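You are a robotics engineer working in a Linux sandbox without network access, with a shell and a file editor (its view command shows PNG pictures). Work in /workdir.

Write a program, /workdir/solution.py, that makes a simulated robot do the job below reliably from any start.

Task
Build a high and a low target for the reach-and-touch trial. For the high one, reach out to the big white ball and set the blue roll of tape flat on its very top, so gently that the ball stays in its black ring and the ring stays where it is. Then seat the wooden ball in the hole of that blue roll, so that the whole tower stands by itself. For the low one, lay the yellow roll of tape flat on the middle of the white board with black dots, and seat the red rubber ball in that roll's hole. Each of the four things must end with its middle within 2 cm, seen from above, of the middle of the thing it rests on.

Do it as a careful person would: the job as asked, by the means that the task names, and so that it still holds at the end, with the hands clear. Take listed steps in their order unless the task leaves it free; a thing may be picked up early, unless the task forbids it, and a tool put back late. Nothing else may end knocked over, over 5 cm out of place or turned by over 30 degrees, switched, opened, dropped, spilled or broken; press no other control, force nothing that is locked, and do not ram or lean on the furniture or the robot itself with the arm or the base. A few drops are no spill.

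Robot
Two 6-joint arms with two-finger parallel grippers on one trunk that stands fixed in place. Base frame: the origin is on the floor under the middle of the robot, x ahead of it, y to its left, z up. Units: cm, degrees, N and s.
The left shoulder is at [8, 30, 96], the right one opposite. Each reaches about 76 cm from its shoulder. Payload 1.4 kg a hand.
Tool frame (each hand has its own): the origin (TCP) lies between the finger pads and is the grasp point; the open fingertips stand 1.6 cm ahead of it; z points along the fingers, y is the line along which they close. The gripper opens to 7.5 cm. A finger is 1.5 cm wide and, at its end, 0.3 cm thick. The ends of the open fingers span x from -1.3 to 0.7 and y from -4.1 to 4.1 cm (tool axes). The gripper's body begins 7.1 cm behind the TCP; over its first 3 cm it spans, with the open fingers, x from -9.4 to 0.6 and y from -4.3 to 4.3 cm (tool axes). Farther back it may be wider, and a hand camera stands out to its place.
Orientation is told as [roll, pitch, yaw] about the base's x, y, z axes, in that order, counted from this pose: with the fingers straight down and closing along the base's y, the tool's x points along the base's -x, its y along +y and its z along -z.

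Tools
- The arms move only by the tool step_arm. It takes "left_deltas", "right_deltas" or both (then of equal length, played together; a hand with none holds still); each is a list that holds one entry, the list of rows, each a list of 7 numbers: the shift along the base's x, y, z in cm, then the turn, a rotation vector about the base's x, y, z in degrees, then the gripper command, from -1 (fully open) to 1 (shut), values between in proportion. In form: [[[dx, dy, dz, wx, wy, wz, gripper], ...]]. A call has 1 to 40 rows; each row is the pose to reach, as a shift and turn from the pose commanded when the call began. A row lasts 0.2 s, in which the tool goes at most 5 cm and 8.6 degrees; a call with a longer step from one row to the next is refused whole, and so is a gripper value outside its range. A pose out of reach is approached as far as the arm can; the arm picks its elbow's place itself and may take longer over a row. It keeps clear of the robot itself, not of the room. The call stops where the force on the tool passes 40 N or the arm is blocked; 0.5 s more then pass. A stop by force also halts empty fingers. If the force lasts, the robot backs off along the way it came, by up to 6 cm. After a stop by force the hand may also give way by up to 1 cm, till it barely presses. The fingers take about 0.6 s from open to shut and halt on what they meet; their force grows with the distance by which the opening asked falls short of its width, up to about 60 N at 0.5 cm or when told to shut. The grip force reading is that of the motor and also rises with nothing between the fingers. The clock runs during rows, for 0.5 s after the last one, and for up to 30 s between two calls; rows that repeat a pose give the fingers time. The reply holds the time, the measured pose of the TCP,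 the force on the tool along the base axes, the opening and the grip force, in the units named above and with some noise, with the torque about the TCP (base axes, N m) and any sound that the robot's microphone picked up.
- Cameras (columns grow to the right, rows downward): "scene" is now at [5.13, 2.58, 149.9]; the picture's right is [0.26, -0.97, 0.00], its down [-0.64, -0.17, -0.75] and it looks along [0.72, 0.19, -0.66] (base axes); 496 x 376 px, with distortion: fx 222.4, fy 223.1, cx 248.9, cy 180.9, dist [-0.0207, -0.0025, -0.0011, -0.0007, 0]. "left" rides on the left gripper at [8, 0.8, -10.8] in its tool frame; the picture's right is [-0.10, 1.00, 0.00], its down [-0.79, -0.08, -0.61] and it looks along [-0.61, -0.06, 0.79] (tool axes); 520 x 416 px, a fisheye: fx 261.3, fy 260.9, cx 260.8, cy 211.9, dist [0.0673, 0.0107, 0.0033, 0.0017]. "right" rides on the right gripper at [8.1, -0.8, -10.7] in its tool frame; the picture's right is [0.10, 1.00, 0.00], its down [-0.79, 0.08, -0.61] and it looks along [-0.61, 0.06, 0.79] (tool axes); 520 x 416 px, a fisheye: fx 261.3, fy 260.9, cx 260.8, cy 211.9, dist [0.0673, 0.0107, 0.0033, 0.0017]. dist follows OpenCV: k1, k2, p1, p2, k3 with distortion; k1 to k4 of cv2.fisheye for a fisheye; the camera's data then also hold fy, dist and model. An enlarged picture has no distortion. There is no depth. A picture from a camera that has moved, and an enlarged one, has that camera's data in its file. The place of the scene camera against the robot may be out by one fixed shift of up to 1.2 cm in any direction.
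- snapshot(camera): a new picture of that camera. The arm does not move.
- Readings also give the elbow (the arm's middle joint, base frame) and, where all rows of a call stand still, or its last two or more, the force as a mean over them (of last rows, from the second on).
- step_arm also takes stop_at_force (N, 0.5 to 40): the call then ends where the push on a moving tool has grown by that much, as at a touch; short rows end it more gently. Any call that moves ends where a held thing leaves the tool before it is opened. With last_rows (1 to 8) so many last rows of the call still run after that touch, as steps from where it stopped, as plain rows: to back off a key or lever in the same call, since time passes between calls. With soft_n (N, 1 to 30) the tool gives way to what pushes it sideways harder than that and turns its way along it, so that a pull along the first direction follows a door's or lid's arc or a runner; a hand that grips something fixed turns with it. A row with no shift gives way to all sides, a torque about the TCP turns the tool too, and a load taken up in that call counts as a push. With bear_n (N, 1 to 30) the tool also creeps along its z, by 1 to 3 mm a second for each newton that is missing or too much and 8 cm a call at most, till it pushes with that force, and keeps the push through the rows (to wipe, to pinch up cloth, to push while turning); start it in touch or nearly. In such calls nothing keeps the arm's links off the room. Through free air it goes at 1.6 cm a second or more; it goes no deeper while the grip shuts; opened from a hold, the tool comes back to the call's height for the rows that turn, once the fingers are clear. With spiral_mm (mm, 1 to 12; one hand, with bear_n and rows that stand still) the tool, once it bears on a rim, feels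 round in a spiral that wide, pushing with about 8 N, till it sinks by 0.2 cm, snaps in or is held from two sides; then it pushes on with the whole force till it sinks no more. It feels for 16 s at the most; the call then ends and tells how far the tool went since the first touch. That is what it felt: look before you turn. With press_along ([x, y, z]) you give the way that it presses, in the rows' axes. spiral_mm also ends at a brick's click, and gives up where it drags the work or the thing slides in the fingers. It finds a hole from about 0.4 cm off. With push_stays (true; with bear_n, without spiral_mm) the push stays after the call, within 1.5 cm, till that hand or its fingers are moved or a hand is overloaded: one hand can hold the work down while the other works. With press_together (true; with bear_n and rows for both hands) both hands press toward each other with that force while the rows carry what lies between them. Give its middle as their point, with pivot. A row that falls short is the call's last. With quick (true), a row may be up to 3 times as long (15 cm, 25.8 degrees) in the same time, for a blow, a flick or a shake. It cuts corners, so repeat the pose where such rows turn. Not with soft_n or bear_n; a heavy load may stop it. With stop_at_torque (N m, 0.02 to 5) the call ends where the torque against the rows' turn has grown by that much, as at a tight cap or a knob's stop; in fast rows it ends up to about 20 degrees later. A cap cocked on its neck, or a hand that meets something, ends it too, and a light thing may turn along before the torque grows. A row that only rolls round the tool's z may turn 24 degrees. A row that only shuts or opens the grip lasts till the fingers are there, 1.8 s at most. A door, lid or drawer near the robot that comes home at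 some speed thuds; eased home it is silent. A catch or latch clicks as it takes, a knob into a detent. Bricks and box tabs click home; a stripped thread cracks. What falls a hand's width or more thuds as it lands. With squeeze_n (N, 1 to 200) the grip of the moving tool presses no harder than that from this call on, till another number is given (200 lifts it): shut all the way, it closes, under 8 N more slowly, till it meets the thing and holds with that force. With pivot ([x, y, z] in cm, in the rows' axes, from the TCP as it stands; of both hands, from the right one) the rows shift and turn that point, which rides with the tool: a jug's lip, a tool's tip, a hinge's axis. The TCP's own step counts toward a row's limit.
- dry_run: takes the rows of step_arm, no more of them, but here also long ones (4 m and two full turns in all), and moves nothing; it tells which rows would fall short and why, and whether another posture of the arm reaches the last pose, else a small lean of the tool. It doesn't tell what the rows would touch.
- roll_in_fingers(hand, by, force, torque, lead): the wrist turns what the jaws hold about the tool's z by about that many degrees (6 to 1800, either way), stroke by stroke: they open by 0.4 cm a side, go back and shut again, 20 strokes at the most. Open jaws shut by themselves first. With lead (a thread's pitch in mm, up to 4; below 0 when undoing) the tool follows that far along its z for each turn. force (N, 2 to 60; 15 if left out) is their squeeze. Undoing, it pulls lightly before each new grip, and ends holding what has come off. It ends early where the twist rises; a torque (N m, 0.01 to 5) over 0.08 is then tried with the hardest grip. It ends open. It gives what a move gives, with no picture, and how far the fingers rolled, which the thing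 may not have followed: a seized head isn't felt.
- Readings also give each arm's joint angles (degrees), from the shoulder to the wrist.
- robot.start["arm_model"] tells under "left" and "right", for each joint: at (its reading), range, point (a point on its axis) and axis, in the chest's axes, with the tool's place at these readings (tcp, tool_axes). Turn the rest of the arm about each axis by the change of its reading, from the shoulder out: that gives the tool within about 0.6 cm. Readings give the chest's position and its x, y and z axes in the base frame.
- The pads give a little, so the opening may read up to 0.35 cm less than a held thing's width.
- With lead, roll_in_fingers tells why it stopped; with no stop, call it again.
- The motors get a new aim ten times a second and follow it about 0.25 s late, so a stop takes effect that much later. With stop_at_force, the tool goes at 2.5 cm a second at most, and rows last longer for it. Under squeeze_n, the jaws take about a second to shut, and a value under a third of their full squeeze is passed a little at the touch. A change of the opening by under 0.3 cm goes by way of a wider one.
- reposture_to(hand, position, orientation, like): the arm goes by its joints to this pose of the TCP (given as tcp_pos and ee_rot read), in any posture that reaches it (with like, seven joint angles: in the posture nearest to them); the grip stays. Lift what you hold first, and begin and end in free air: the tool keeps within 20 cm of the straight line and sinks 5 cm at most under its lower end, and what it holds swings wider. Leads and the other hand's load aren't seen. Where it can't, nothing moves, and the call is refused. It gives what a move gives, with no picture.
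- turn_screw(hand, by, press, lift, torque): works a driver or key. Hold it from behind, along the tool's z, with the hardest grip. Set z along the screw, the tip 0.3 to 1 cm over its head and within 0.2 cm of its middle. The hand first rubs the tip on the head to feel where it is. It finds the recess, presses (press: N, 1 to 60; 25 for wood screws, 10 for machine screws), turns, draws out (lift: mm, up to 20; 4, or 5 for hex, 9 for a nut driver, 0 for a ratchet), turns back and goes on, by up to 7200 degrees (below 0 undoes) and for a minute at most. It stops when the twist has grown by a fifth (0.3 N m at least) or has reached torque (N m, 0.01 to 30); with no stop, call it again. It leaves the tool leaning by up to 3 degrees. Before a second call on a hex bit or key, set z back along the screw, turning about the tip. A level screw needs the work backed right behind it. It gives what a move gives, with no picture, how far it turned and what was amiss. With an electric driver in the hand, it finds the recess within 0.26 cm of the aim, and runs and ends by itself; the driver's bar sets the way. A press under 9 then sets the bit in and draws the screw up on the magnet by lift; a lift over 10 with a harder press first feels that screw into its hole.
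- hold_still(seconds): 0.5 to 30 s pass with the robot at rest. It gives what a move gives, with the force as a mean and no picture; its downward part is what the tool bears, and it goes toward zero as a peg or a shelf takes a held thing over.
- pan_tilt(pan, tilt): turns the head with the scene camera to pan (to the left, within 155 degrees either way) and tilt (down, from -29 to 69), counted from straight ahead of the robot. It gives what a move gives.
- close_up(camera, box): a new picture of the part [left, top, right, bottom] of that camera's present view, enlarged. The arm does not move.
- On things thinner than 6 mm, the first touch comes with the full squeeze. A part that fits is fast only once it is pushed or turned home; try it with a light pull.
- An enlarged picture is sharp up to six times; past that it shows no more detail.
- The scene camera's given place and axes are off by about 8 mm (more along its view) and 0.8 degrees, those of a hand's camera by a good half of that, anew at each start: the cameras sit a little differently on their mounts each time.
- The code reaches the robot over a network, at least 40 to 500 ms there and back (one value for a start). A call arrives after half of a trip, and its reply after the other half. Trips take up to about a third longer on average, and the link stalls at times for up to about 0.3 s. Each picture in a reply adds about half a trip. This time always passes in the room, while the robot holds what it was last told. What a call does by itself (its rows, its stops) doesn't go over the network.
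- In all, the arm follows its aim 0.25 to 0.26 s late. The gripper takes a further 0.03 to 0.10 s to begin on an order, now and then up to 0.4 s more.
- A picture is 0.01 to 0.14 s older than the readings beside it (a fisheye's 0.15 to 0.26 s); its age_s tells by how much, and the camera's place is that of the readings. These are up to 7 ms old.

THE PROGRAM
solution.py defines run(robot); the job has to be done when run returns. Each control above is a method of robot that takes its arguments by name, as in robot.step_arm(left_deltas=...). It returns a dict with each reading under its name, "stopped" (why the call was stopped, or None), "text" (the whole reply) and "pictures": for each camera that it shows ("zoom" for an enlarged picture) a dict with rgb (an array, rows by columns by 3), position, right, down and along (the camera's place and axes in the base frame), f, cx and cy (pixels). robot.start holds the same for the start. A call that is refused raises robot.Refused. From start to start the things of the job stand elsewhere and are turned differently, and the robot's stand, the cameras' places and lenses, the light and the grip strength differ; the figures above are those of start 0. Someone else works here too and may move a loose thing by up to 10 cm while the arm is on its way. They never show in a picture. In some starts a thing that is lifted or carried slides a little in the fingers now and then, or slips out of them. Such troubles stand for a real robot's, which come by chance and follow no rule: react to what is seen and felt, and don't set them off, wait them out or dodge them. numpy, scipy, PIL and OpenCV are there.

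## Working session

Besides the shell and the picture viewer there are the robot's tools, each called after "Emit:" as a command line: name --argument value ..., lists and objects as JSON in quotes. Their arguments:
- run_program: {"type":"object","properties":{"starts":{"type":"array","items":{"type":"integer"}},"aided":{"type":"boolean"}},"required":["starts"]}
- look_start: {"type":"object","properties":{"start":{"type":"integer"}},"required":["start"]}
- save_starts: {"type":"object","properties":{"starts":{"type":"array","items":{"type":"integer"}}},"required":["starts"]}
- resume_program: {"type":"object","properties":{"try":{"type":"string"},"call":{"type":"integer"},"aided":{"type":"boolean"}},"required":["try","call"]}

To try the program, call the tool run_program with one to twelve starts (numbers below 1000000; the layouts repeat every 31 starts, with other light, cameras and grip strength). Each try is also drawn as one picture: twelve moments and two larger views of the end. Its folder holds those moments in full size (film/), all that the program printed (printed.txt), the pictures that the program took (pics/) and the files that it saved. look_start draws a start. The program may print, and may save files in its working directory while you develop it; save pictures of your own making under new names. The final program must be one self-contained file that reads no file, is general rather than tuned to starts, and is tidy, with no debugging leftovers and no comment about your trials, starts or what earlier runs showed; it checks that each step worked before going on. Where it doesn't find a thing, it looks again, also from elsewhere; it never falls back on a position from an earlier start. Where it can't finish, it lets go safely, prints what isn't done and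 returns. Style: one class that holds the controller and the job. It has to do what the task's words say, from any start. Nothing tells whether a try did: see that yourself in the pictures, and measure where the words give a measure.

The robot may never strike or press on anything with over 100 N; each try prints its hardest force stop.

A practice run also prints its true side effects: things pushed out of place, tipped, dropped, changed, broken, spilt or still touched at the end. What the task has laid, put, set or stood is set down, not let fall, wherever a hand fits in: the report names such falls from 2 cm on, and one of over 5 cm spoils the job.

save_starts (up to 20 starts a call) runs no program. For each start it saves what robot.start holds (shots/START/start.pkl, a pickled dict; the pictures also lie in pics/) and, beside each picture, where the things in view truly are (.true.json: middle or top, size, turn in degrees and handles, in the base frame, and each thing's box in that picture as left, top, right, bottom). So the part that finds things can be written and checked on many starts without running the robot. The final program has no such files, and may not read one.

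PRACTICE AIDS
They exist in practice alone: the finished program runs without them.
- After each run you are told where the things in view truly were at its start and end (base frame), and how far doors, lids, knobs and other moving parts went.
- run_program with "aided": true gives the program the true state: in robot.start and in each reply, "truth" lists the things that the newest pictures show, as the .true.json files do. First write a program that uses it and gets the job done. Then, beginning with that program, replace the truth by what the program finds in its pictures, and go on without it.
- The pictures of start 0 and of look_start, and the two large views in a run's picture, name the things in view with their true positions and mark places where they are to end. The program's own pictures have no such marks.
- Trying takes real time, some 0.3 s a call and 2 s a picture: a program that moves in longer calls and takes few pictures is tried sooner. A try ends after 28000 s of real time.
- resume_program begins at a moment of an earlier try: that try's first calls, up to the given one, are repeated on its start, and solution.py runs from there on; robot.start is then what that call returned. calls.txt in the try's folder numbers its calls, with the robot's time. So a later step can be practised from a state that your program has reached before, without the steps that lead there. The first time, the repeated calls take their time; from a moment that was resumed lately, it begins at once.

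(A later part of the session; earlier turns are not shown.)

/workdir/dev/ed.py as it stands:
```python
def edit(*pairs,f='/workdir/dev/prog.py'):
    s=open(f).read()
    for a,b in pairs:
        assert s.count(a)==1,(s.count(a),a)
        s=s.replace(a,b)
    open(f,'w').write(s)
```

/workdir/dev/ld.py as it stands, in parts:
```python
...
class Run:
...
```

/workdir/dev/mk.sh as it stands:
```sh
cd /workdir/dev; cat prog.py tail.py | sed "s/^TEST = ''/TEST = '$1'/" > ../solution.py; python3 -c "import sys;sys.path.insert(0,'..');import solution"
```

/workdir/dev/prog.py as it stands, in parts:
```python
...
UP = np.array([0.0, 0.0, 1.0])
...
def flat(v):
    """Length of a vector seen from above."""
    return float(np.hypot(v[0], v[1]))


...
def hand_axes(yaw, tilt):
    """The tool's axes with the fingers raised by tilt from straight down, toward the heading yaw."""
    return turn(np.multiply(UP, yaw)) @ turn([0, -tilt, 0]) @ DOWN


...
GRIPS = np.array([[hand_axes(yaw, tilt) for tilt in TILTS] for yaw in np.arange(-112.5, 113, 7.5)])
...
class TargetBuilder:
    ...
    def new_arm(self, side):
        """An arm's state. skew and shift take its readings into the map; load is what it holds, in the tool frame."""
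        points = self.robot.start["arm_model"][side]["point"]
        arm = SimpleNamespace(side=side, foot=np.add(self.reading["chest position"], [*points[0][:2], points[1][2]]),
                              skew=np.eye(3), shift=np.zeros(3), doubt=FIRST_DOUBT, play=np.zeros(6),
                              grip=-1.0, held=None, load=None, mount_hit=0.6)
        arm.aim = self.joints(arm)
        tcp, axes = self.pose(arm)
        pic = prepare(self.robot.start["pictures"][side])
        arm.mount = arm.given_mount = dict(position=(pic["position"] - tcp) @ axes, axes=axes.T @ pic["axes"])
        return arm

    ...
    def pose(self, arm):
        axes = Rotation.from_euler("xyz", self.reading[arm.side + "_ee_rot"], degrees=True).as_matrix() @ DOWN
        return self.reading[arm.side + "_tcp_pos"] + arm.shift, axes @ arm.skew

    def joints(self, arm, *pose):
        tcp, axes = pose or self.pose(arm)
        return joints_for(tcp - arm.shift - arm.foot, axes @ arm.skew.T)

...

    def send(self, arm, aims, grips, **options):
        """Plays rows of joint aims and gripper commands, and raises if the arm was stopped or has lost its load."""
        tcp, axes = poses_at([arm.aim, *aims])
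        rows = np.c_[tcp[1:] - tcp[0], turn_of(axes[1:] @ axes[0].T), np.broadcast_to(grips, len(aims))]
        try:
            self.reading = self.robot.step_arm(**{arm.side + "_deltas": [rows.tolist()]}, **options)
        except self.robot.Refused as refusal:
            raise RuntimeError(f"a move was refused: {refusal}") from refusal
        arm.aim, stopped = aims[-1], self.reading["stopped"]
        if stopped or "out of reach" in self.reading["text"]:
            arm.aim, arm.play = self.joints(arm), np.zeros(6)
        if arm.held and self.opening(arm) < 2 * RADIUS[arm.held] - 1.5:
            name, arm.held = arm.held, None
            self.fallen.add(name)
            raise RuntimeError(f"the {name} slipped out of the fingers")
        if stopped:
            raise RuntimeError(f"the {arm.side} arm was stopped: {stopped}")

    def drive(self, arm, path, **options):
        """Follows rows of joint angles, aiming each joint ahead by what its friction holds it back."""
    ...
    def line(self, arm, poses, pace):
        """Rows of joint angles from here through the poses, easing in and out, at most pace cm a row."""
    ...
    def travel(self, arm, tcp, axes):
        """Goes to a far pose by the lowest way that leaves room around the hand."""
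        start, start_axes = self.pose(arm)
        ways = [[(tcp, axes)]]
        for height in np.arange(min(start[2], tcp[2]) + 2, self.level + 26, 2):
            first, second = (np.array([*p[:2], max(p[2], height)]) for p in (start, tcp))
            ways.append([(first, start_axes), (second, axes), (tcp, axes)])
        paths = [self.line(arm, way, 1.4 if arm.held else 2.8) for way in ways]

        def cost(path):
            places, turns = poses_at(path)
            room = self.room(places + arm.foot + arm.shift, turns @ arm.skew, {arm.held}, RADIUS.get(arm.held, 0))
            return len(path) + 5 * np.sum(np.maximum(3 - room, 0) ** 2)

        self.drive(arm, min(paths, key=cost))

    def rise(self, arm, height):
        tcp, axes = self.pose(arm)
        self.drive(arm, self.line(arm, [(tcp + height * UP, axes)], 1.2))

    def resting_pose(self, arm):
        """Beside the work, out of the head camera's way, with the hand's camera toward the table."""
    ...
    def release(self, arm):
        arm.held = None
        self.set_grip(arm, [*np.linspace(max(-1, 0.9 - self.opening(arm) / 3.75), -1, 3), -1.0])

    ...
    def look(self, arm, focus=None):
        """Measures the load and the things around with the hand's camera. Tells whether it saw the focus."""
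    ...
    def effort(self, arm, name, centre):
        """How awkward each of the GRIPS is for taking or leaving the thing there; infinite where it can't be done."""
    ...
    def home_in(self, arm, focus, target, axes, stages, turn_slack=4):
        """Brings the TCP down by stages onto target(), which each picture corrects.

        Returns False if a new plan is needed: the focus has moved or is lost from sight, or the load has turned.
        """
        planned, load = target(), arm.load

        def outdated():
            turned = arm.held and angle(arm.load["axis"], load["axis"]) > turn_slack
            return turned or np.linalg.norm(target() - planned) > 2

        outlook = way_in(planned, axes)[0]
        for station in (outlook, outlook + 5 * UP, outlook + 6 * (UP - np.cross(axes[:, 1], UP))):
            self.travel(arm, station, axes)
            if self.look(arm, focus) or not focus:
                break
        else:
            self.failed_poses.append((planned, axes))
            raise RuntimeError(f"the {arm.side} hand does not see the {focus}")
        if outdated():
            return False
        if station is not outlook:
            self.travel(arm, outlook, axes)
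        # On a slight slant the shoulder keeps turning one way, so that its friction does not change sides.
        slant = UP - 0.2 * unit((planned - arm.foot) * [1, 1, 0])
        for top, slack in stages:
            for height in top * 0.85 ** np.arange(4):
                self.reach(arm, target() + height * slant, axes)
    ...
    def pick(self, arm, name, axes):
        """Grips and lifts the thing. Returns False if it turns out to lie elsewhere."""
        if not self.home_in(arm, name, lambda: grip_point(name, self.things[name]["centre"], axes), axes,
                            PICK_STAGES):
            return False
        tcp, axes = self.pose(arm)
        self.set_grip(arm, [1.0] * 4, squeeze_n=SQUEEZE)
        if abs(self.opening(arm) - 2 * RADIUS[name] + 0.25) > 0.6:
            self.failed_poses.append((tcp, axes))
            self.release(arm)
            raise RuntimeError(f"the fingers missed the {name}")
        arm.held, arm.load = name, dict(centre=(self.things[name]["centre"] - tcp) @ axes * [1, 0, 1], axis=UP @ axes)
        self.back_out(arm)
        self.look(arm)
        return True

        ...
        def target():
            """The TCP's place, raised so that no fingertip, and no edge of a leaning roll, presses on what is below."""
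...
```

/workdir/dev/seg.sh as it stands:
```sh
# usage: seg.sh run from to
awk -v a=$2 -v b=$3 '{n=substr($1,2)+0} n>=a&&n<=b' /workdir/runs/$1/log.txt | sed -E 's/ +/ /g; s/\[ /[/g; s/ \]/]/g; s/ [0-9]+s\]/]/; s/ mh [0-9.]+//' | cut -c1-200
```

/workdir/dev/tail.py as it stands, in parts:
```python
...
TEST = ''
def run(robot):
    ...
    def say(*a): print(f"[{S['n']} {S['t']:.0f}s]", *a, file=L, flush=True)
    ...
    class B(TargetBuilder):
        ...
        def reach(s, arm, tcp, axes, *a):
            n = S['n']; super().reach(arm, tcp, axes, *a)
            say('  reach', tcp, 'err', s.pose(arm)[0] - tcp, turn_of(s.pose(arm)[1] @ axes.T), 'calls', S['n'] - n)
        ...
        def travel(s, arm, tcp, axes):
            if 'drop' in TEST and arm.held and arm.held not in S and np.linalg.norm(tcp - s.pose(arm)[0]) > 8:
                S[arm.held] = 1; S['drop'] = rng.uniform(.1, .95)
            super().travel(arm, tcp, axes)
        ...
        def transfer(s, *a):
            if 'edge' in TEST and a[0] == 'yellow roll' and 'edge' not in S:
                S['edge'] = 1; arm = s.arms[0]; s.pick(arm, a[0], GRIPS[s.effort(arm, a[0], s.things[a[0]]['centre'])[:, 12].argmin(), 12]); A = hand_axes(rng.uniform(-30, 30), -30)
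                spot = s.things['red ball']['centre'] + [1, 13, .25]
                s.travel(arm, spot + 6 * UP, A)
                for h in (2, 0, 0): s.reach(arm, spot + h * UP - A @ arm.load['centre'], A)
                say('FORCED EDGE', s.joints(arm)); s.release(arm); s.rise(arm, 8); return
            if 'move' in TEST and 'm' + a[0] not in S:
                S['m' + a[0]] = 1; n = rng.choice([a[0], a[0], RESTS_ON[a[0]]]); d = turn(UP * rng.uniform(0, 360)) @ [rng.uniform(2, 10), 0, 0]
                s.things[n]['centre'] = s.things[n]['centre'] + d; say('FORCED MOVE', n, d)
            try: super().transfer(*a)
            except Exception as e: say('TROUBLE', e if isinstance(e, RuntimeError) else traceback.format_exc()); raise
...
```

```bash
cd /workdir/dev && cat > t12.py <<'E'
from ld import *
import sys
r=Run(sys.argv[1]);first=next(i for i,c in enumerate(r.C) if c[2].get('stopped'))
for i,(n,k,o) in list(enumerate(r.C,1))[first-2:first+int(sys.argv[2])]:
    if n!='step_arm': continue
    side='left' if 'left_deltas' in k else 'right';rows=np.array(k[side+'_deltas'][0])
    print(i,len(rows),'row1',rows[0,:6],'row3',rows[min(2,len(rows)-1),:6],'last',rows[-1,:6]);print('    ->',o[side+'_tcp_pos'],o[side+'_ee_rot'],'F',o[side+'_wrist_force'],'q',o[side+'_joint angles'],(o['stopped'] or '')[:75])
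print(r.C[first][2]['text'][:700])
E
python3 t12.py 021_start160 4; awk '/HOME None -> yellow/{f=1} f' ../runs/021_start160/log.txt | grep "HOME\|TRUE\|TROUBLE" | head -12 | sed -E 's/ +/ /g' | cut -c1-150;  python3 t12.py 021_start149 5 | head -14; awk '/HOME None -> yellow/{f=1} f' ../runs/021_start149/log.txt | grep "HOME\|TRUE" | head -14 | sed -E 's/ +/ /g' | cut -c1-150
```

```text
85 29 row1 [ 0.13 -0.18 -0.05 -0.1  -0.02 -0.59] row3 [ 0.76 -0.82 -0.44 -0.85 -0.15 -3.64] last [ 21.23 -12.73 -23.59  -1.03  -6.15 -59.19]
    -> [57.83, 36.06, 89.97] [21.4, -46.7, -102.8] F [3.0, 1.7, 0.9] q [-17.9, 62.8, 0.0, 33.8, 86.2, 39.8, -112.7] stopped in row 22 (left hand): the force on the tool passed its limit at 40
86 5 row1 [ 0.68  0.22 -0.43  0.4  -1.23 -0.  ] row3 [ 0.2   0.06 -3.57 -0.72  2.2   0.  ] last [ 0.2   0.06 -3.57 -0.72  2.2   0.  ]
    -> [57.37, 36.05, 89.45] [14.9, -45.0, -95.7] F [-3.8, -2.7, -0.1] q [-17.1, 62.4, 0.0, 34.3, 85.7, 43.2, -107.6] stopped in row 3 (left hand): the force on the tool passed its limit at 109
87 5 row1 [ 0.43  0.13  0.09  0.23 -0.73 -0.  ] row3 [ 0.1   0.03 -2.32 -0.59  1.91  0.  ] last [ 0.1   0.03 -2.32 -0.59  1.91  0.  ]
    -> [57.94, 36.22, 89.89] [17.6, -46.3, -97.3] F [-9.7, -3.4, 6.2] q [-17.6, 63.3, 0.0, 32.3, 85.8, 41.2, -108.0] 
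88 18 row1 [ 0.12  0.13  2.14 -0.07 -2.27  0.81] row3 [-1.59  0.71  3.14 -0.24 -1.41  4.57] last [-22.73   7.88  15.29  -2.34  10.18  50.41]
    -> [35.43, 43.99, 102.63] [2.0, -45.8, -37.2] F [1.7, 1.4, 0.3] q [-40.6, 0.0, 0.0, 99.0, 66.1, 46.1, -70.9] 
t: 152.8
left_tcp_pos: [57.83, 36.06, 89.97]
left_ee_rot: [21.4, -46.7, -102.8]
left_wrist_force: [3.0, 1.7, 0.9]
left_torque: [0.26, -0.41, 0.03]
left_grip_width: 7.5
left_finger_force: 0.1
left_joint angles: [-17.9, 62.8, 0.0, 33.8, 86.2, 39.8, -112.7]
left_elbow: [30.3, 37.79, 108.1]
right_tcp_pos: [35.01, -44.09, 103.13]
right_ee_rot: [0.3, -44.7, 34.7]
right_wrist_force: [0.2, 0.0, 0.3]
right_torque: [0.0, 0.0, -0.02]
right_grip_width: 7.47
right_finger_force: 0.0
right_joint angles: [-40.8, 0.6, 0.0, 96.7, 69.2, 47.0, -70.2]
right_elbow: [7.7, -31.5, 122.39]
left joints allow a turn about the tool's z of: [0.0, 0.0]
chest position: [-0.02, -0.01, 96.02]
chest axes: [[1.0, 0.0, 0.0001],
[84 146s] HOME None -> yellow roll yaw -112 tilt 60 [48.75 24.77 86.19] q [ 8.05 78.75 4.25 126.16 -49.84 -137.08] room -2.0
[95 161s] HOME None -> yellow roll yaw -22 tilt 25 [48.09 24.5 86.54] q [ -5.5 22.26 89.8 28.21 -7.01 -11.41] room 2.3
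[107 181s] HOMED True [-0.43 -0. -0.07]
[108 184s] TRUE yellow roll [48.3 25.3 86. ] moved [0.1 0.1 0.1]
[109 187s] TRUE yellow roll [47.5 25.6 91.8] moved [-0.8 0.3 5.8]
[110 187s] HOME yellow roll -> board yaw -30 tilt 25 [49.1 7.2 87.16] q [-27.05 34.58 69.91 35.4 -0.13 1.11] room 3.0
[111 193s] TRUE yellow roll [48.4 9.4 92.4] moved [ 0.9 -16.2 0.6]
[113 196s] TRUE yellow roll [48.6 8.4 89. ] moved [ 0.2 -1. -3.4]
[115 199s] TRUE yellow roll [48.9 8.2 87.6] moved [ 0.3 -0.2 -1.4]
[117 201s] TRUE yellow roll [49.2 8. 86.6] moved [ 0.3 -0.2 -1. ]
[118 201s] HOMED True [-0.19 0.01 -0.02]
[119 204s] TRUE yellow roll [49.2 8. 86.5] moved [ 0. 0. -0.1]
90 30 row1 [ 0.12 -0.2  -0.04 -0.08 -0.03 -0.55] row3 [ 0.64 -0.9  -0.37 -0.68 -0.23 -3.27] last [ 21.44 -18.03 -22.77  -2.68  -8.22 -63.85]
    -> [58.59, 29.74, 90.58] [25.2, -48.6, -111.9] F [2.0, -0.1, 0.8] q [-11.7, 62.4, 0.0, 34.5, 85.1, 36.8, -113.1] stopped in row 25 (left hand): the force on the tool passed its limit at 59
91 5 row1 [ 0.32  0.07  0.09  0.09 -0.45  0.  ] row3 [ 0.01  0.   -2.37 -0.48  2.31  0.  ] last [ 0.01  0.   -2.37 -0.48  2.31  0.  ]
    -> [58.62, 29.89, 90.66] [24.6, -48.4, -111.0] F [2.9, 1.6, 1.5] q [-11.7, 62.5, 0.0, 34.1, 85.2, 37.1, -112.4] stopped in row 3 (left hand): the force on the tool passed its limit at 40 
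92 5 row1 [ 0.23  0.05 -0.11  0.02 -0.11 -0.  ] row3 [-0.14 -0.03 -2.87 -0.63  3.01 -0.  ] last [-0.14 -0.03 -2.87 -0.63  3.01 -0.  ]
    -> [58.64, 29.89, 90.67] [24.3, -48.4, -110.6] F [1.6, 1.0, 2.3] q [-11.7, 62.5, 0.0, 33.9, 85.1, 37.2, -112.0] stopped in row 3 (left hand): the force on the tool passed its limit at 40 
93 5 row1 [ 0.17  0.03 -0.24 -0.02  0.11  0.  ] row3 [-0.24 -0.05 -3.18 -0.72  3.44 -0.  ] last [-0.24 -0.05 -3.18 -0.72  3.44 -0.  ]
    -> [58.67, 29.92, 90.75] [23.1, -47.8, -109.2] F [6.5, 2.1, 2.2] q [-11.5, 62.4, 0.0, 33.5, 85.0, 38.1, -110.8] stopped in row 2 (left hand): the force on the tool passed its limit at 40 
t: 170.7
left_tcp_pos: [58.59, 29.74, 90.58]
left_ee_rot: [25.2, -48.6, -111.9]
left_wrist_force: [2.0, -0.1, 0.8]
left_torque: [0.14, -0.36, -0.11]
left_grip_width: 7.5
[89 162s] HOME None -> yellow roll yaw -112 tilt 60 [47.35 20.07 88.02] q [ 2.36 72.04 16.89 116.8 -52.28 -136.44] room -2.0
[101 176s] HOME None -> yellow roll yaw -22 tilt 25 [46.69 19.8 88.36] q [-12.08 23.73 87.5 28.77 -5.84 -10.25] room 2.5
[113 186s] HOME None -> yellow roll yaw -22 tilt 25 [46.69 19.8 88.36] q [-12.08 23.73 87.5 28.77 -5.84 -10.25] room 2.5
[126 198s] HOME None -> yellow roll yaw -22 tilt 25 [46.7 19.8 88.36] q [-12.08 23.73 87.49 28.78 -5.84 -10.25] room 2.5
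[138 210s] HOME None -> yellow roll yaw -22 tilt 25 [46.69 19.8 88.36] q [-12.08 23.72 87.5 28.77 -5.84 -10.25] room 2.5
[149 224s] HOME None -> yellow roll yaw -22 tilt 25 [46.7 19.8 88.36] q [-12.08 23.73 87.49 28.78 -5.84 -10.25] room 2.5
[155 240s] HOMED True [-0.15 0.16 -0.05]
[156 243s] TRUE yellow roll [48.2 20.5 86. ] moved [ 0. -0.1 0.1]
[157 247s] TRUE yellow roll [47. 20.8 91.7] moved [-1.2 0.3 5.7]
[158 247s] HOME yellow roll -> board yaw -30 tilt 25 [47.57 2.13 89.03] q [-32.33 39.55 61.65 37.87 0.4 0.56] room 3.3
[159 253s] TRUE yellow roll [48.3 4.2 92.6] moved [ 1.3 -16.6 0.9]
[161 257s] TRUE yellow roll [48.4 3.5 89.3] moved [ 0.1 -0.7 -3.3]
[163 260s] TRUE yellow roll [48.8 3.1 88.2] moved [ 0.4 -0.4 -1.1]
[165 263s] TRUE yellow roll [49. 2.9 86.7] moved [ 0.2 -0.2 -1.5]
```

View /workdir/runs/021_start149/film.png

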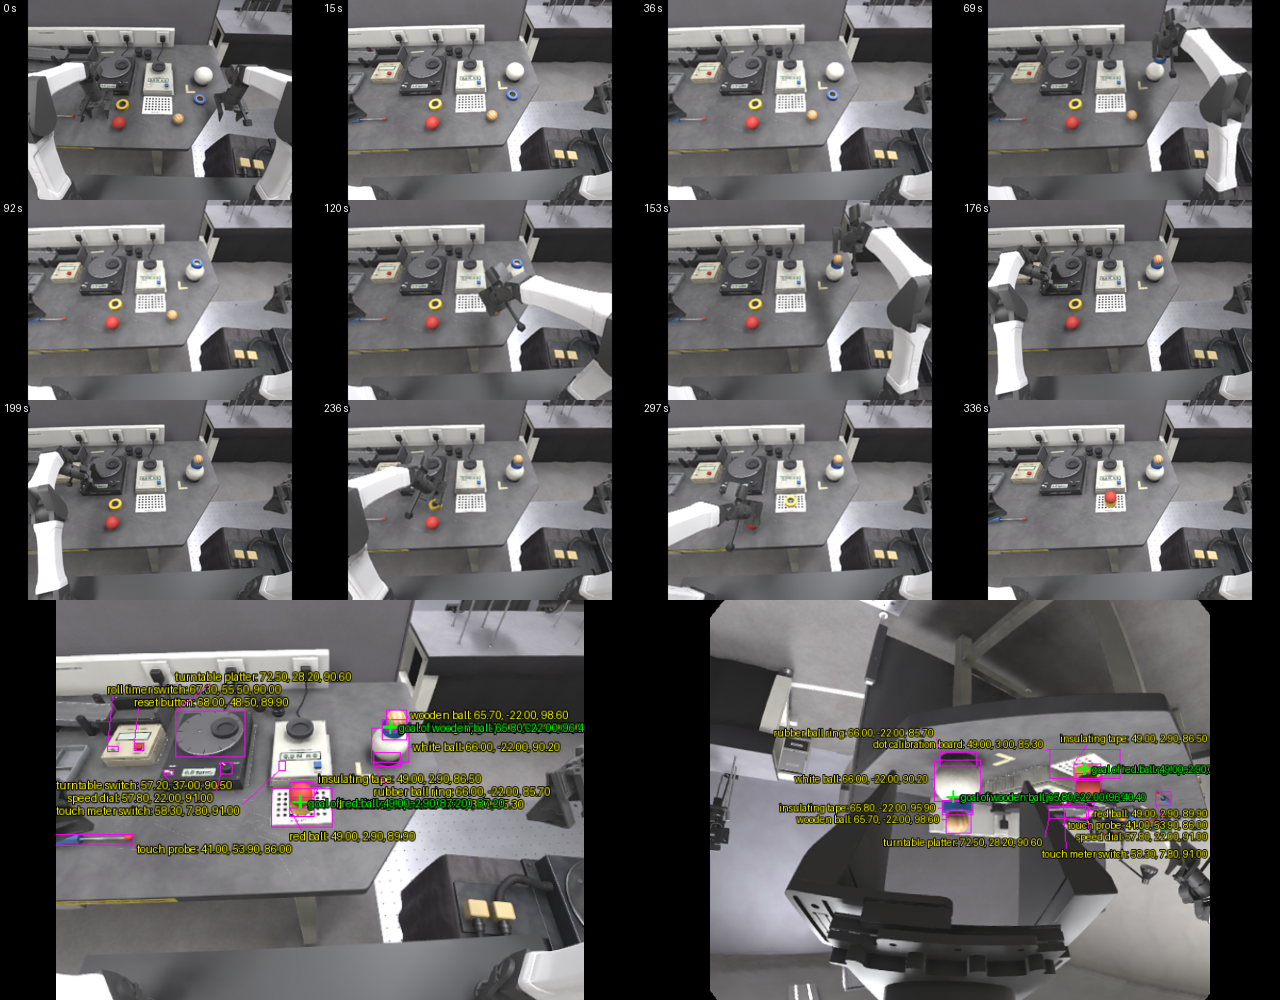

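```bash
cd /workdir/dev && cp prog.py old/prog_ctx5b.py && python3 - <<'E'
from ed import edit
edit(('''    def rise(self, arm, height):
        tcp, axes = self.pose(arm)
        self.drive(arm, self.line(arm, [(tcp + height * UP, axes)], 1.2))
''','''    def rise(self, arm, height):
        """Lifts the hand by the shoulder alone, which no other joint's limit can turn aside."""
        lift = np.degrees(height / flat(self.pose(arm)[0] - arm.foot))
        self.drive(arm, self.joints(arm) - np.outer([0.25, 0.75, 1], [0, lift, 0, 0, 0, 0]))
'''),
('''        if stopped:
            raise RuntimeError(f"the {arm.side} arm was stopped: {stopped}")
''','''        if stopped:
            arm.caution = 2
            self.give_up(arm, f"the {arm.side} arm was stopped: {stopped}")
'''),
('''    def send(self, arm, aims, grips, **options):
''','''    def give_up(self, arm, reason):
        """Raises, and notes the pose that the arm was bound for, so that the next plan takes another."""
        self.failed_poses.append(arm.bound_for)
        raise RuntimeError(reason)

    def send(self, arm, aims, grips, **options):
'''),
('''                              grip=-1.0, held=None, load=None, mount_hit=0.6)
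        arm.aim = self.joints(arm)
        tcp, axes = self.pose(arm)
''','''                              grip=-1.0, held=None, load=None, mount_hit=0.6, caution=1)
        arm.aim = self.joints(arm)
        arm.bound_for = tcp, axes = self.pose(arm)
'''),
('''        """Goes to a far pose by the lowest way that leaves room around the hand."""
''','''        """Goes to a far pose by the lowest way that leaves room around the hand; after a knock, slower and wider."""
'''),
("self.line(arm, way, 1.4 if arm.held else 2.8) for way in ways]","self.line(arm, way, 1.4 if arm.held else 2.8 / arm.caution) for way in ways]"),
("np.maximum(3 - room, 0) ** 2)\n\n        self.drive","np.maximum(3 * arm.caution - room, 0) ** 2)\n\n        self.drive"),
('''        planned, load = target(), arm.load
''','''        planned, load = target(), arm.load
        arm.bound_for = planned, axes
'''),
('''            self.failed_poses.append((planned, axes))
            raise RuntimeError(f"the {arm.side} hand does not see the {focus}")
''','''            self.give_up(arm, f"the {arm.side} hand does not see the {focus}")
'''),
('''                self.failed_poses.append((planned, axes))
                raise RuntimeError(f"the {arm.side} hand does not get to its aim")
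''','''                self.give_up(arm, f"the {arm.side} hand does not get to its aim")
'''),
('''            self.failed_poses.append((tcp, axes))
            self.release(arm)
            raise RuntimeError(f"the fingers missed the {name}")
''','''            self.release(arm)
            self.give_up(arm, f"the fingers missed the {name}")
'''))
s=open('tail.py').read()
a=s.index("            if 'edge' in TEST");b=s.index("            if 'move' in TEST")
s=s[:a]+'''            if 'knock' in TEST and a[0] == 'yellow roll' and 'knock' not in S:
                S['knock'] = 1; say('FORCED KNOCK'); s.pick(s.arms[0], a[0], GRIPS[0, 12])
            if 'edge' in TEST and a[0] == 'wooden ball' and 'edge' not in S:
                S['edge'] = 1; arm = s.arms[1]; n = 'blue roll'; c = s.effort(arm, n, s.things[n]['centre'])[:, 17]
                A = hand_axes(rng.uniform(-30, 60), -5); spot = s.things['wooden ball']['centre'] + [7, -9, .7]
                say('EDGE PLAN', c.min(), s.joints(arm, spot + 6 * UP, A), s.joints(arm, spot, A)); assert np.isfinite(c.min())
                s.pick(arm, n, GRIPS[c.argmin(), 17]); s.travel(arm, spot + [-3, -3, 12], hand_axes(20, 30)); s.travel(arm, spot + 3 * UP, A)
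                for h in (1.5, 0.1, 0): s.reach(arm, spot + h * UP - A @ arm.load['centre'], A); s.look(arm)
                say('FORCED EDGE', s.joints(arm)); s.release(arm); s.rise(arm, 6); return
'''+s[b:]
open('tail.py','w').write(s)
E
sh mk.sh "edge knock"; grep -n "^TEST" ../solution.py; awk 'length>120' prog.py
```

```text
1164:TEST = 'edge knock'
```

Emit:
run_program --starts '[160,149,151]' --aided true

```text
start 160: the program ran to its end; ended at 318 s after 244 calls; force stops 1, the hardest at 47 N; side effects: insulating tape doesn't lie flat; picture: runs/022_start160/film.png
truly, at the start (base frame, cm): insulating tape middle [42.4, -10.1, 85.9], turned 131.0 degrees; white ball middle [66.0, -17.0, 90.2], turned -90.0 degrees; wooden ball middle [40.0, -2.0, 87.5], turned -90.0 degrees; insulating tape middle [48.2, 25.2, 85.9], turned -117.0 degrees; dot calibration board middle [49.0, 8.0, 85.3], turned -90.0 degrees; red ball middle [37.0, 25.0, 88.0], turned -90.0 degrees; speed dial middle [57.8, 27.0, 91.0], turned to -50.0 degrees (shut -50.0, open 50.0); turntable switch middle [57.2, 42.0, 90.5], turned to -25.0 degrees (shut -25.0, open 25.0); rubber ball ring middle [66.0, -17.0, 85.7], turned -90.0 degrees; touch meter switch middle [58.3, 12.8, 91.0], turned to 25.0 degrees (shut -25.0, open 25.0); touch probe middle [41.0, 58.9, 86.0], turned -90.0 degrees; zero button middle [57.9, 3.5, 90.9], slid to -0.0 (shut 0.0, open 0.4); turntable platter middle [72.5, 33.2, 90.6], turned to 0.0 degrees (shut 0.0, open 360.0); reset button middle [68.0, 53.5, 89.9], slid to -0.0 (shut 0.0, open 0.4)
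truly, at the end (base frame, cm): insulating tape middle [47.8, -11.0, 88.0], turned 142.0 degrees; white ball middle [66.0, -17.0, 90.2], turned -90.0 degrees; wooden ball middle [40.0, -2.0, 87.5], turned -90.0 degrees; insulating tape middle [48.9, 8.1, 86.5], turned -124.0 degrees; dot calibration board middle [49.0, 8.0, 85.3], turned -90.0 degrees; red ball middle [48.9, 8.1, 89.9], turned -105.0 degrees; zero button middle [57.9, 3.5, 90.9], slid to -0.0 (shut 0.0, open 0.4); rubber ball ring middle [66.0, -17.0, 85.7], turned -90.0 degrees; turntable switch middle [57.2, 42.0, 90.5], turned to -25.0 degrees (shut -25.0, open 25.0); touch meter switch middle [58.3, 12.8, 91.0], turned to 25.0 degrees (shut -25.0, open 25.0); touch probe middle [41.0, 58.9, 86.0], turned -90.0 degrees; speed dial middle [57.8, 27.0, 91.0], turned to -50.0 degrees (shut -50.0, open 50.0); touch meter cup middle [71.0, 8.0, 92.0], slid to 0.0 (shut -0.1, open 0.6); reset button middle [68.0, 53.5, 89.9], slid to -0.0 (shut 0.0, open 0.4); roll timer switch middle [67.3, 60.5, 90.0], turned to -25.0 degrees (shut -25.0, open 25.0); turntable platter middle [72.5, 33.2, 90.6], turned to 0.0 degrees (shut 0.0, open 360.0)
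truly, parts that move: speed dial turns from -50 (shut) to 50 (open) degrees: -50 at the start, -50 to -50 on the way, -50 at the end; turntable switch turns from -25 (shut) to 25 (open) degrees: -25 at the start, -25 to -25 on the way, -25 at the end; touch meter switch turns from -25 (shut) to 25 (open) degrees: 25 at the start, 25 to 25 on the way, 25 at the end; zero button slides from 0 (shut) to 4 (open) mm: -0 at the start, -0 to -0 on the way, -0 at the end; turntable platter turns from 0 (shut) to 360 (open) degrees: 0 at the start, 0 to 0 on the way, 0 at the end; reset button slides from 0 (shut) to 4 (open) mm: -0 at the start, -0 to -0 on the way, -0 at the end; roll timer switch turns from -25 (shut) to 25 (open) degrees: -25 at the start, -25 to -25 on the way, -25 at the end; touch meter cup slides from -1 (shut) to 6 (open) mm: 0 at the start, 0 to 0 on the way, 0 at the end
Trouble: a move was refused: row 1 steps farther than a row can; nothing moved.
Trouble: a move was refused: row 1 steps farther than a row can; nothing moved.
Trouble: a move was refused: row 1 steps farther than a row can; nothing moved.
Trouble: a move was refused: row 1 steps farther than a row can; nothing moved.
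Trouble: the left arm was stopped: stopped in row 22 (left hand): the force on the tool passed its limit at 47 N (the readings are from after the stop); the commanded pose is now the measured one.
Trouble: a move was refused: row 1 steps farther than a row can; nothing moved.
Trouble: a move was refused: row 1 steps farther than a row can; nothing moved.
Trouble: a move was refused: row 1 steps farther than a row can; nothing moved.
Trouble: a move was refused: row 1 steps farther than a row can; nothing moved.
Trouble: a move was refused: row 1 steps farther than a row can; nothing moved.
Trouble: a move was refused: row 1 steps farther than a row can; nothing moved.
Trouble: a move was refused: row 1 steps farther than a row can; nothing moved.
Trouble: a move was refused: row 1 steps farther than a row can; nothing moved.
Trouble: a move was refused: row 1 steps farther than a row can; nothing moved.
Trouble: a move was refused: row 1 steps farther than a row can; nothing moved.
Trouble: a move was refused: row 1 steps farther than a row can; nothing moved.
Trouble: a move was refused: row 1 steps farther than a row can; nothing moved.
Trouble: a move was refused: row 1 steps farther than a row can; nothing moved.
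Trouble: a move was refused: row 1 steps farther than a row can; nothing moved.
Trouble: a move was refused: row 1 steps farther than a row can; nothing moved.
Trouble: a move was refused: row 1 steps farther than a row can; nothing moved.
Trouble: a move was refused: row 1 steps farther than a row can; nothing moved.
Trouble: a move was refused: row 1 steps farther than a row can; nothing moved.
Not done: the blue roll does not rest on the middle of the white ball.
Not done: the wooden ball does not rest on the middle of the blue roll.

start 149: the program ran to its end; ended at 1206 s after 701 calls; force stops 1, the hardest at 115 N; side effects: insulating tape doesn't lie flat; picture: runs/022_start149/film.png
truly, at the start (base frame, cm): insulating tape middle [52.6, -19.0, 85.9], turned -75.0 degrees; white ball middle [66.0, -22.0, 90.2], turned -90.0 degrees; wooden ball middle [40.0, -7.0, 87.5], turned -90.0 degrees; insulating tape middle [48.2, 20.6, 85.9], turned -175.0 degrees; dot calibration board middle [49.0, 3.0, 85.3], turned -90.0 degrees; red ball middle [37.0, 20.0, 88.0], turned -90.0 degrees; speed dial middle [57.8, 22.0, 91.0], turned to -50.0 degrees (shut -50.0, open 50.0); rubber ball ring middle [66.0, -22.0, 85.7], turned -90.0 degrees; touch meter switch middle [58.3, 7.8, 91.0], turned to 25.0 degrees (shut -25.0, open 25.0); touch probe middle [41.0, 53.9, 86.0], turned -90.0 degrees; turntable platter middle [72.5, 28.2, 90.6], turned to 0.0 degrees (shut 0.0, open 360.0); zero button middle [57.9, -1.5, 90.9], slid to -0.0 (shut 0.0, open 0.4); reset button middle [68.0, 48.5, 89.9], slid to -0.0 (shut 0.0, open 0.4); roll timer switch middle [67.3, 55.5, 90.0], turned to -25.0 degrees (shut -25.0, open 25.0); touch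 meter cup middle [71.0, 3.0, 92.0], slid to 0.0 (shut -0.1, open 0.6)
truly, at the end (base frame, cm): insulating tape middle [45.1, -17.5, 88.1], turned -104.0 degrees; white ball middle [66.0, -22.0, 90.2], turned -90.0 degrees; wooden ball middle [40.0, -7.0, 87.5], turned -90.0 degrees; insulating tape middle [49.0, 3.1, 86.5], turned 101.0 degrees; dot calibration board middle [49.0, 3.0, 85.3], turned -90.0 degrees; red ball middle [49.0, 3.1, 89.9], turned -105.0 degrees; touch probe middle [41.0, 53.9, 86.0], turned -90.0 degrees; turntable switch middle [57.2, 37.0, 90.5], turned to -25.0 degrees (shut -25.0, open 25.0); speed dial middle [57.8, 22.0, 91.0], turned to -50.0 degrees (shut -50.0, open 50.0); reset button middle [68.0, 48.5, 89.9], slid to -0.0 (shut 0.0, open 0.4); roll timer switch middle [67.3, 55.5, 90.0], turned to -25.0 degrees (shut -25.0, open 25.0); rubber ball ring middle [66.0, -22.0, 85.7], turned -90.0 degrees; turntable platter middle [72.5, 28.2, 90.6], turned to 0.0 degrees (shut 0.0, open 360.0); touch meter switch middle [58.3, 7.8, 91.0], turned to 25.0 degrees (shut -25.0, open 25.0); blue ball middle [60.2, 77.5, 88.2], turned -90.0 degrees
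truly, parts that move: speed dial turns from -50 (shut) to 50 (open) degrees: -50 at the start, -50 to -50 on the way, -50 at the end; touch meter switch turns from -25 (shut) to 25 (open) degrees: 25 at the start, 25 to 25 on the way, 25 at the end; turntable platter turns from 0 (shut) to 360 (open) degrees: 0 at the start, 0 to 0 on the way, 0 at the end; zero button slides from 0 (shut) to 4 (open) mm: -0 at the start, -0 to -0 on the way, -0 at the end; reset button slides from 0 (shut) to 4 (open) mm: -0 at the start, -0 to -0 on the way, -0 at the end; roll timer switch turns from -25 (shut) to 25 (open) degrees: -25 at the start, -25 to -25 on the way, -25 at the end; touch meter cup slides from -1 (shut) to 6 (open) mm: 0 at the start, 0 to 0 on the way, 0 at the end; turntable switch turns from -25 (shut) to 25 (open) degrees: -25 at the start, -25 to -25 on the way, -25 at the end
Trouble: the right hand does not get to its aim.
Trouble: the right hand does not get to its aim.
Trouble: the right hand does not get to its aim.
Trouble: the right hand does not get to its aim.
Trouble: the right hand does not get to its aim.
Trouble: the right hand does not get to its aim.
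Trouble: the right hand does not get to its aim.
Trouble: the left arm was stopped: stopped in row 23 (left hand): the force on the tool passed its limit at 115 N (the readings are from after the stop); the commanded pose is now the measured one.
Trouble: the left hand does not get to its aim.
Trouble: the left hand does not get to its aim.
Trouble: the left hand does not get to its aim.
Not done: the blue roll does not rest on the middle of the white ball.
Not done: the wooden ball does not rest on the middle of the blue roll.

start 151: the program ran to its end; ended at 874 s after 599 calls; force stops 0; side effects: insulating tape doesn't lie flat; picture: runs/022_start151/film.png
truly, at the start (base frame, cm): insulating tape middle [45.9, -21.3, 85.9], turned -154.0 degrees; white ball middle [66.0, -27.0, 90.2], turned -90.0 degrees; wooden ball middle [40.0, -12.0, 87.5], turned -90.0 degrees; insulating tape middle [49.8, 13.5, 85.9], turned -45.0 degrees; dot calibration board middle [49.0, -2.0, 85.3], turned -90.0 degrees; red ball middle [37.0, 15.0, 88.0], turned -90.0 degrees; turntable switch middle [57.2, 32.0, 90.5], turned to -25.0 degrees (shut -25.0, open 25.0); speed dial middle [57.8, 17.0, 91.0], turned to -50.0 degrees (shut -50.0, open 50.0); touch probe middle [41.0, 48.9, 86.0], turned -90.0 degrees; rubber ball ring middle [66.0, -27.0, 85.7], turned -90.0 degrees; zero button middle [57.9, -6.5, 90.9], slid to -0.0 (shut 0.0, open 0.4); reset button middle [68.0, 43.5, 89.9], slid to -0.0 (shut 0.0, open 0.4); touch meter switch middle [58.3, 2.8, 91.0], turned to 25.0 degrees (shut -25.0, open 25.0); turntable platter middle [72.5, 23.2, 90.6], turned to 0.0 degrees (shut 0.0, open 360.0); roll timer switch middle [67.3, 50.5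, 90.0], turned to -25.0 degrees (shut -25.0, open 25.0); touch meter cup middle [71.0, -2.0, 92.0], slid to 0.0 (shut -0.1, open 0.6)
truly, at the end (base frame, cm): insulating tape middle [52.3, -26.9, 88.0], turned 67.0 degrees; white ball middle [66.0, -27.0, 90.2], turned -90.0 degrees; wooden ball middle [40.0, -12.0, 87.5], turned -90.0 degrees; insulating tape middle [49.0, -2.0, 86.5], turned -75.0 degrees; dot calibration board middle [49.0, -2.0, 85.3], turned -90.0 degrees; red ball middle [36.8, 15.0, 88.0], turned -90.0 degrees; speed dial middle [57.8, 17.0, 91.0], turned to -50.0 degrees (shut -50.0, open 50.0); turntable switch middle [57.2, 32.0, 90.5], turned to -25.0 degrees (shut -25.0, open 25.0); turntable platter middle [72.5, 23.2, 90.6], turned to 0.0 degrees (shut 0.0, open 360.0); touch meter switch middle [58.3, 2.8, 91.0], turned to 25.0 degrees (shut -25.0, open 25.0); reset button middle [68.0, 43.5, 89.9], slid to -0.0 (shut 0.0, open 0.4); touch meter cup middle [71.0, -2.0, 92.0], slid to 0.0 (shut -0.1, open 0.6); zero button middle [57.9, -6.5, 90.9], slid to -0.0 (shut 0.0, open 0.4); roll timer switch middle [67.3, 50.5, 90.0], turned to -25.0 degrees (shut -25.0, open 25.0); lens cap middle [87.0, 5.5, 90.2], turned -88.0 degrees; lens cap middle [90.0, 12.0, 89.5], turned -98.0 degrees
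truly, parts that move: turntable switch turns from -25 (shut) to 25 (open) degrees: -25 at the start, -25 to -25 on the way, -25 at the end; speed dial turns from -50 (shut) to 50 (open) degrees: -50 at the start, -50 to -50 on the way, -50 at the end; zero button slides from 0 (shut) to 4 (open) mm: -0 at the start, -0 to -0 on the way, -0 at the end; reset button slides from 0 (shut) to 4 (open) mm: -0 at the start, -0 to -0 on the way, -0 at the end; touch meter switch turns from -25 (shut) to 25 (open) degrees: 25 at the start, 25 to 25 on the way, 25 at the end; turntable platter turns from 0 (shut) to 360 (open) degrees: 0 at the start, 0 to 0 on the way, 0 at the end; roll timer switch turns from -25 (shut) to 25 (open) degrees: -25 at the start, -25 to -25 on the way, -25 at the end; touch meter cup slides from -1 (shut) to 6 (open) mm: 0 at the start, 0 to 0 on the way, 0 at the end
 get to its aim.
Trouble: the right hand does not get to its aim.
Trouble: the right hand does not get to its aim.
Trouble: the right hand does not get to its aim.
Trouble: a move was refused: row 1 steps farther than a row can; nothing moved.
Trouble: a move was refused: row 1 steps farther than a row can; nothing moved.
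Trouble: a move was refused: row 1 steps farther than a row can; nothing moved.
Trouble: a move was refused: row 1 steps farther than a row can; nothing moved.
Trouble: a move was refused: row 1 steps farther than a row can; nothing moved.
Trouble: a move was refused: row 1 steps farther than a row can; nothing moved.
Trouble: a move was refused: row 1 steps farther than a row can; nothing moved.
Trouble: a move was refused: row 1 steps farther than a row can; nothing moved.
Trouble: a move was refused: row 1 steps farther than a row can; nothing moved.
Trouble: a move was refused: row 1 steps farther than a row can; nothing moved.
Trouble: a move was refused: row 1 steps farther than a row can; nothing moved.
Trouble: a move was refused: row 1 steps farther than a row can; nothing moved.
Trouble: a move was refused: row 1 steps farther than a row can; nothing moved.
Trouble: the right hand does not see the yellow roll.
Trouble: a move was refused: row 1 steps farther than a row can; nothing moved.
Trouble: a move was refused: row 1 steps farther than a row can; nothing moved.
Trouble: a move was refused: row 1 steps farther than a row can; nothing moved.
Trouble: a move was refused: row 1 steps farther than a row can; nothing moved.
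Trouble: a move was refused: row 1 steps farther than a row can; nothing moved.
Trouble: a move was refused: row 1 steps farther than a row can; nothing moved.
Trouble: a move was refused: row 1 steps farther than a row can; nothing moved.
Trouble: a move was refused: row 1 steps farther than a row can; nothing moved.
Trouble: a move was refused: row 1 steps farther than a row can; nothing moved.
Trouble: a move was refused: row 1 steps farther than a row can; nothing moved.
Trouble: a move was refused: row 1 steps farther than a row can; nothing moved.
Trouble: a move was refused: row 1 steps farther than a row can; nothing moved.
Not done: the blue roll does not rest on the middle of the white ball.
Not done: the wooden ball does not rest on the middle of the blue roll.
Not done: the yellow roll does not rest on the middle of the board.
Not done: the red ball does not rest on the middle of the yellow roll.
```

```bash
cd /workdir; for s in 160 149; do echo == $s; awk '/FORCED EDGE/{f=1} f' runs/022_start$s/log.txt | grep "FORCED\|ROUTE\|HOME\|TRUE blue\|   blue roll\|TROUBLE\|reach\|look" | head -17 | sed -E 's/ +/ /g' | cut -c1-165; done; cd dev; cat > t12.py <<'E'
from ld import *
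import sys
r=Run(sys.argv[1])
for i,(n,k,o) in list(enumerate(r.C,1))[int(sys.argv[2])-1:int(sys.argv[3])]:
    if n!='step_arm': continue
    side='left' if 'left_deltas' in k else 'right';rows=np.array(k[side+'_deltas'][0])
    print(i,len(rows),'last',rows[-1,:6],'->',o[side+'_tcp_pos'],o[side+'_ee_rot'],'q',o[side+'_joint angles'],(o['stopped'] or '')[:75],[l[:150] for l in o['text'].split('\n') if ':' not in l[:45] or 'reach' in l])
E
```

```text
== 160
[75 139s] FORCED EDGE [27.01 66.39 15.83 87.87 -2.53 20.74]
[76 141s] TRUE blue roll [ 47.7 -11. 88. ] moved [ 0. -0.1 0. ]
[99 150s] look left tcp [ 35.93 43.1 102.88] skew [1.22 0.43 2.86] shift [ 0.74 -0.95 0.08] mh 0.93 w 7.5 
[100 150s] look right tcp [ 48.61 -12.18 86.13] skew [ 1.62 -3.03 -3.48] shift [ 0.43 -0.45 -0.38] mh 0.86 w 7.45 
[100 150s] blue roll [ 47.89 -11.83 87.31] ax [-0.63 -0.78] hit 0.80 ('err', array([-0.03, -0.01, -0.11])) 
[119 163s] look left tcp [ 35.9 43.14 102.73] skew [1.33 0.11 2.71] shift [ 0.71 -0.91 -0.07] mh 0.93 w 7.5 
[120 163s] look right tcp [ 48.62 -12.19 86.12] skew [ 1.61 -3.04 -3.48] shift [ 0.44 -0.46 -0.39] mh 0.86 w 7.45 
[120 163s] blue roll [ 47.91 -11.83 87.3 ] ax [-0.63 -0.78] hit 0.79 ('err', array([-0.02, -0.01, -0.12])) 
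[120 163s] FORCED KNOCK
[120 163s] HOME None -> yellow roll yaw -112 tilt 60 [48.78 24.86 86.1 ] q [ 8.8 70.08 22.67 114.28 -48.8 -136.96] room -2.0
[121 170s] TRUE blue roll [ 47.8 -11. 88. ] moved [0.1 0. 0. ]
[141 187s] look left tcp [ 35.65 42.86 102.63] skew [ 1.53 -0.4 2.63] shift [ 0.65 -0.9 -0.3 ] mh 0.93 w 7.5 STRAY {'white ball'} 
[142 187s] look right tcp [ 48.6 -12.33 86.26] skew [ 1.64 -2.86 -3.56] shift [ 0.07 -0.56 -0.71] mh 0.86 w 7.49 
[142 187s] blue roll [ 47.88 -11.86 87.36] ax [-0.62 -0.78] hit 0.75 ('err', array([-0.17, -0.06, -0.07])) 
[142 187s] ROUTE yellow roll left yaw -22 tilt 25 spot None cpu 0.1
[142 187s] HOME None -> yellow roll yaw -22 tilt 25 [48.15 24.6 86.44] q [ -5.27 23.5 89.32 29.43 -5.61 -13.07] room 2.3
[144 197s] look left tcp [46.93 25.59 92.02] skew [1.15 1.05 3.37] shift [ 0.29 -0.46 -0.79] mh 0.93 w 7.5 
== 149
[75 145s] FORCED EDGE [ 14.06 56.91 29.27 84.84 5.98 -22.42]
[76 147s] TRUE blue roll [ 46.9 -16.4 88.1] moved [-0.1 -0.4 0. ]
[89 156s] blue roll [ 45.59 -17.37 89.34] ax [-0.98 0.19] hit 1.00 ('err', array([-0.09, 0.03, -0.12])) 
[99 165s] blue roll [ 45.57 -17.37 89.37] ax [-0.98 0.19] hit 1.00 ('err', array([-0.12, 0.03, -0.09])) 
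[99 165s] ROUTE blue roll right yaw -7 tilt 30 spot [34. 6. 87.31] cpu 1.3
[99 165s] HOME None -> blue roll yaw -7 tilt 30 [ 45.07 -17.31 90.42] q [ 20.15 20.6 88.7 29.37 -9.66 -21.49] room 5.1
[101 174s] look right tcp [ 43.62 -17.65 96.43] skew [ 3.37 -0.67 2.86] shift [-1.49 -1.06 1.32] mh 0.97 w 7.5 
[102 178s] reach [ 44.55 -17.45 93.22] err [-0.06 0.07 -0.02] [0.08 0.27 0.03] calls 1
[103 178s] look right tcp [ 44.52 -17.36 93.24] skew [ 3.34 -0.62 2.81] shift [-1.46 -1.03 1.36] mh 0.97 w 7.5 
[104 182s] reach [ 45.06 -17.28 90.43] err [0.13 0.09 0.11] [ 0.12 -0.38 0.04] calls 1
[105 182s] look right tcp [ 45.21 -17.16 90.52] skew [ 3.34 -0.62 2.82] shift [-1.44 -1.01 1.34] mh 0.97 w 7.5 
[105 182s] HOMED True [-0.17 -0.12 -0.04]
[106 186s] TRUE blue roll [ 47. -16.2 88. ] moved [ 0.1 0.2 -0.1]
[107 189s] TRUE blue roll [ 45.6 -16.4 93.8] moved [-1.4 -0.2 5.8]
[108 189s] TRUE blue roll [ 45.6 -16.3 93.8] moved [0. 0.1 0. ]
[108 189s] look right tcp [ 43.84 -17.26 96.33] skew [ 3.4 -0.64 2.79] shift [-1.46 -1.05 1.31] mh 0.97 w 6.0 load [ 0.26 -0. 1.11] tilt 30.4 side 0.2 hit 0.00
[108 189s] HOME blue roll -> None yaw 45 tilt 30 [33.76 5.76 88.4 ] q [51.2 30.11 79.99 26.69 0.33 -2.59] room 5.7
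```

```bash
cd /workdir/dev; python3 t12.py 022_start160 68 77 | cut -c1-330; sh seg.sh 022_start149 109 124 | grep "reach\|TRUE\|TROUBLE\|HOME" | head -14
```

```text
68 35 last [-16.14   4.35  -2.37 -13.54  53.89  11.87] -> [45.18, -13.95, 99.05] [3.9, -27.6, 14.2] q [21.4, 17.2, 0.0, 83.9, 51.0, 89.5, 6.3]  ["right joints allow a turn about the tool's z of: [110.0, -130.0]"]
69 37 last [  1.39   2.09 -17.3  -21.77  30.4   31.61] -> [47.92, -11.24, 86.86] [-2.4, 3.8, 47.6] q [27.3, 66.5, 0.0, 28.2, 88.1, 93.6, -20.3]  ["right joints allow a turn about the tool's z of: [140.0, -100.0]"]
70 10 last [-0.49 -0.12 -1.83  0.74  2.03 -1.79] -> [47.89, -11.33, 86.74] [-1.8, 3.7, 47.2] q [27.0, 66.4, 0.0, 28.5, 88.0, 92.9, -20.2]  ["right joints allow a turn about the tool's z of: [140.0, -100.0]"]
72 9 last [-0.93 -0.34 -2.45 -1.02  3.25  1.14] -> [47.7, -11.38, 86.51] [-1.3, 4.6, 47.2] q [27.0, 68.0, 0.0, 26.0, 89.8, 92.8, -20.2]  ["right joints allow a turn about the tool's z of: [140.0, -100.0]"]
74 8 last [-0.15  0.12 -0.24 -0.01  0.37  1.09] -> [47.6, -11.33, 86.34] [-1.0, 4.5, 47.8] q [27.1, 67.1, 0.0, 28.3, 88.5, 92.6, -20.7]  ["right joints allow a turn about the tool's z of: [140.0, -90.0]"]
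76 5 last [ 0.3   0.01  0.67  0.15 -0.82 -0.27] -> [48.18, -11.72, 86.52] [-0.6, 3.5, 47.7] q [26.1, 67.5, 0.0, 26.8, 88.6, 91.9, -21.6]  ["right joints allow a turn about the tool's z of: [140.0, -100.0]"]
[111] reach [33.42 5.32 91.2] err [0.01 -0.22 -0.23] [-0.42 0.03 -0.06] calls 1
[113] reach [33.6 5.56 89.7] err [0.23 0.45 0.86] [1.06 -0.89 0.12] calls 1
[115] reach [33.63 5.59 89.51] err [0.51 0.62 1.02] [1.96 -1.28 0.04] calls 1
[117] reach [33.65 5.61 89.34] err [0.5 0.61 1.13] [1.89 -1.21 0.05] calls 1
[119] reach [33.66 5.64 89.2] err [0.46 0.67 1.25] [2. -1.3 0.06] calls 1
[121] reach [33.75 5.74 88.54] err [0.49 0.83 1.9] [2.65 -1.98 0.11] calls 1
[123] reach [33.75 5.74 88.52] err [0.59 0.79 1.92] [2.78 -2.18 0.06] calls 1
```

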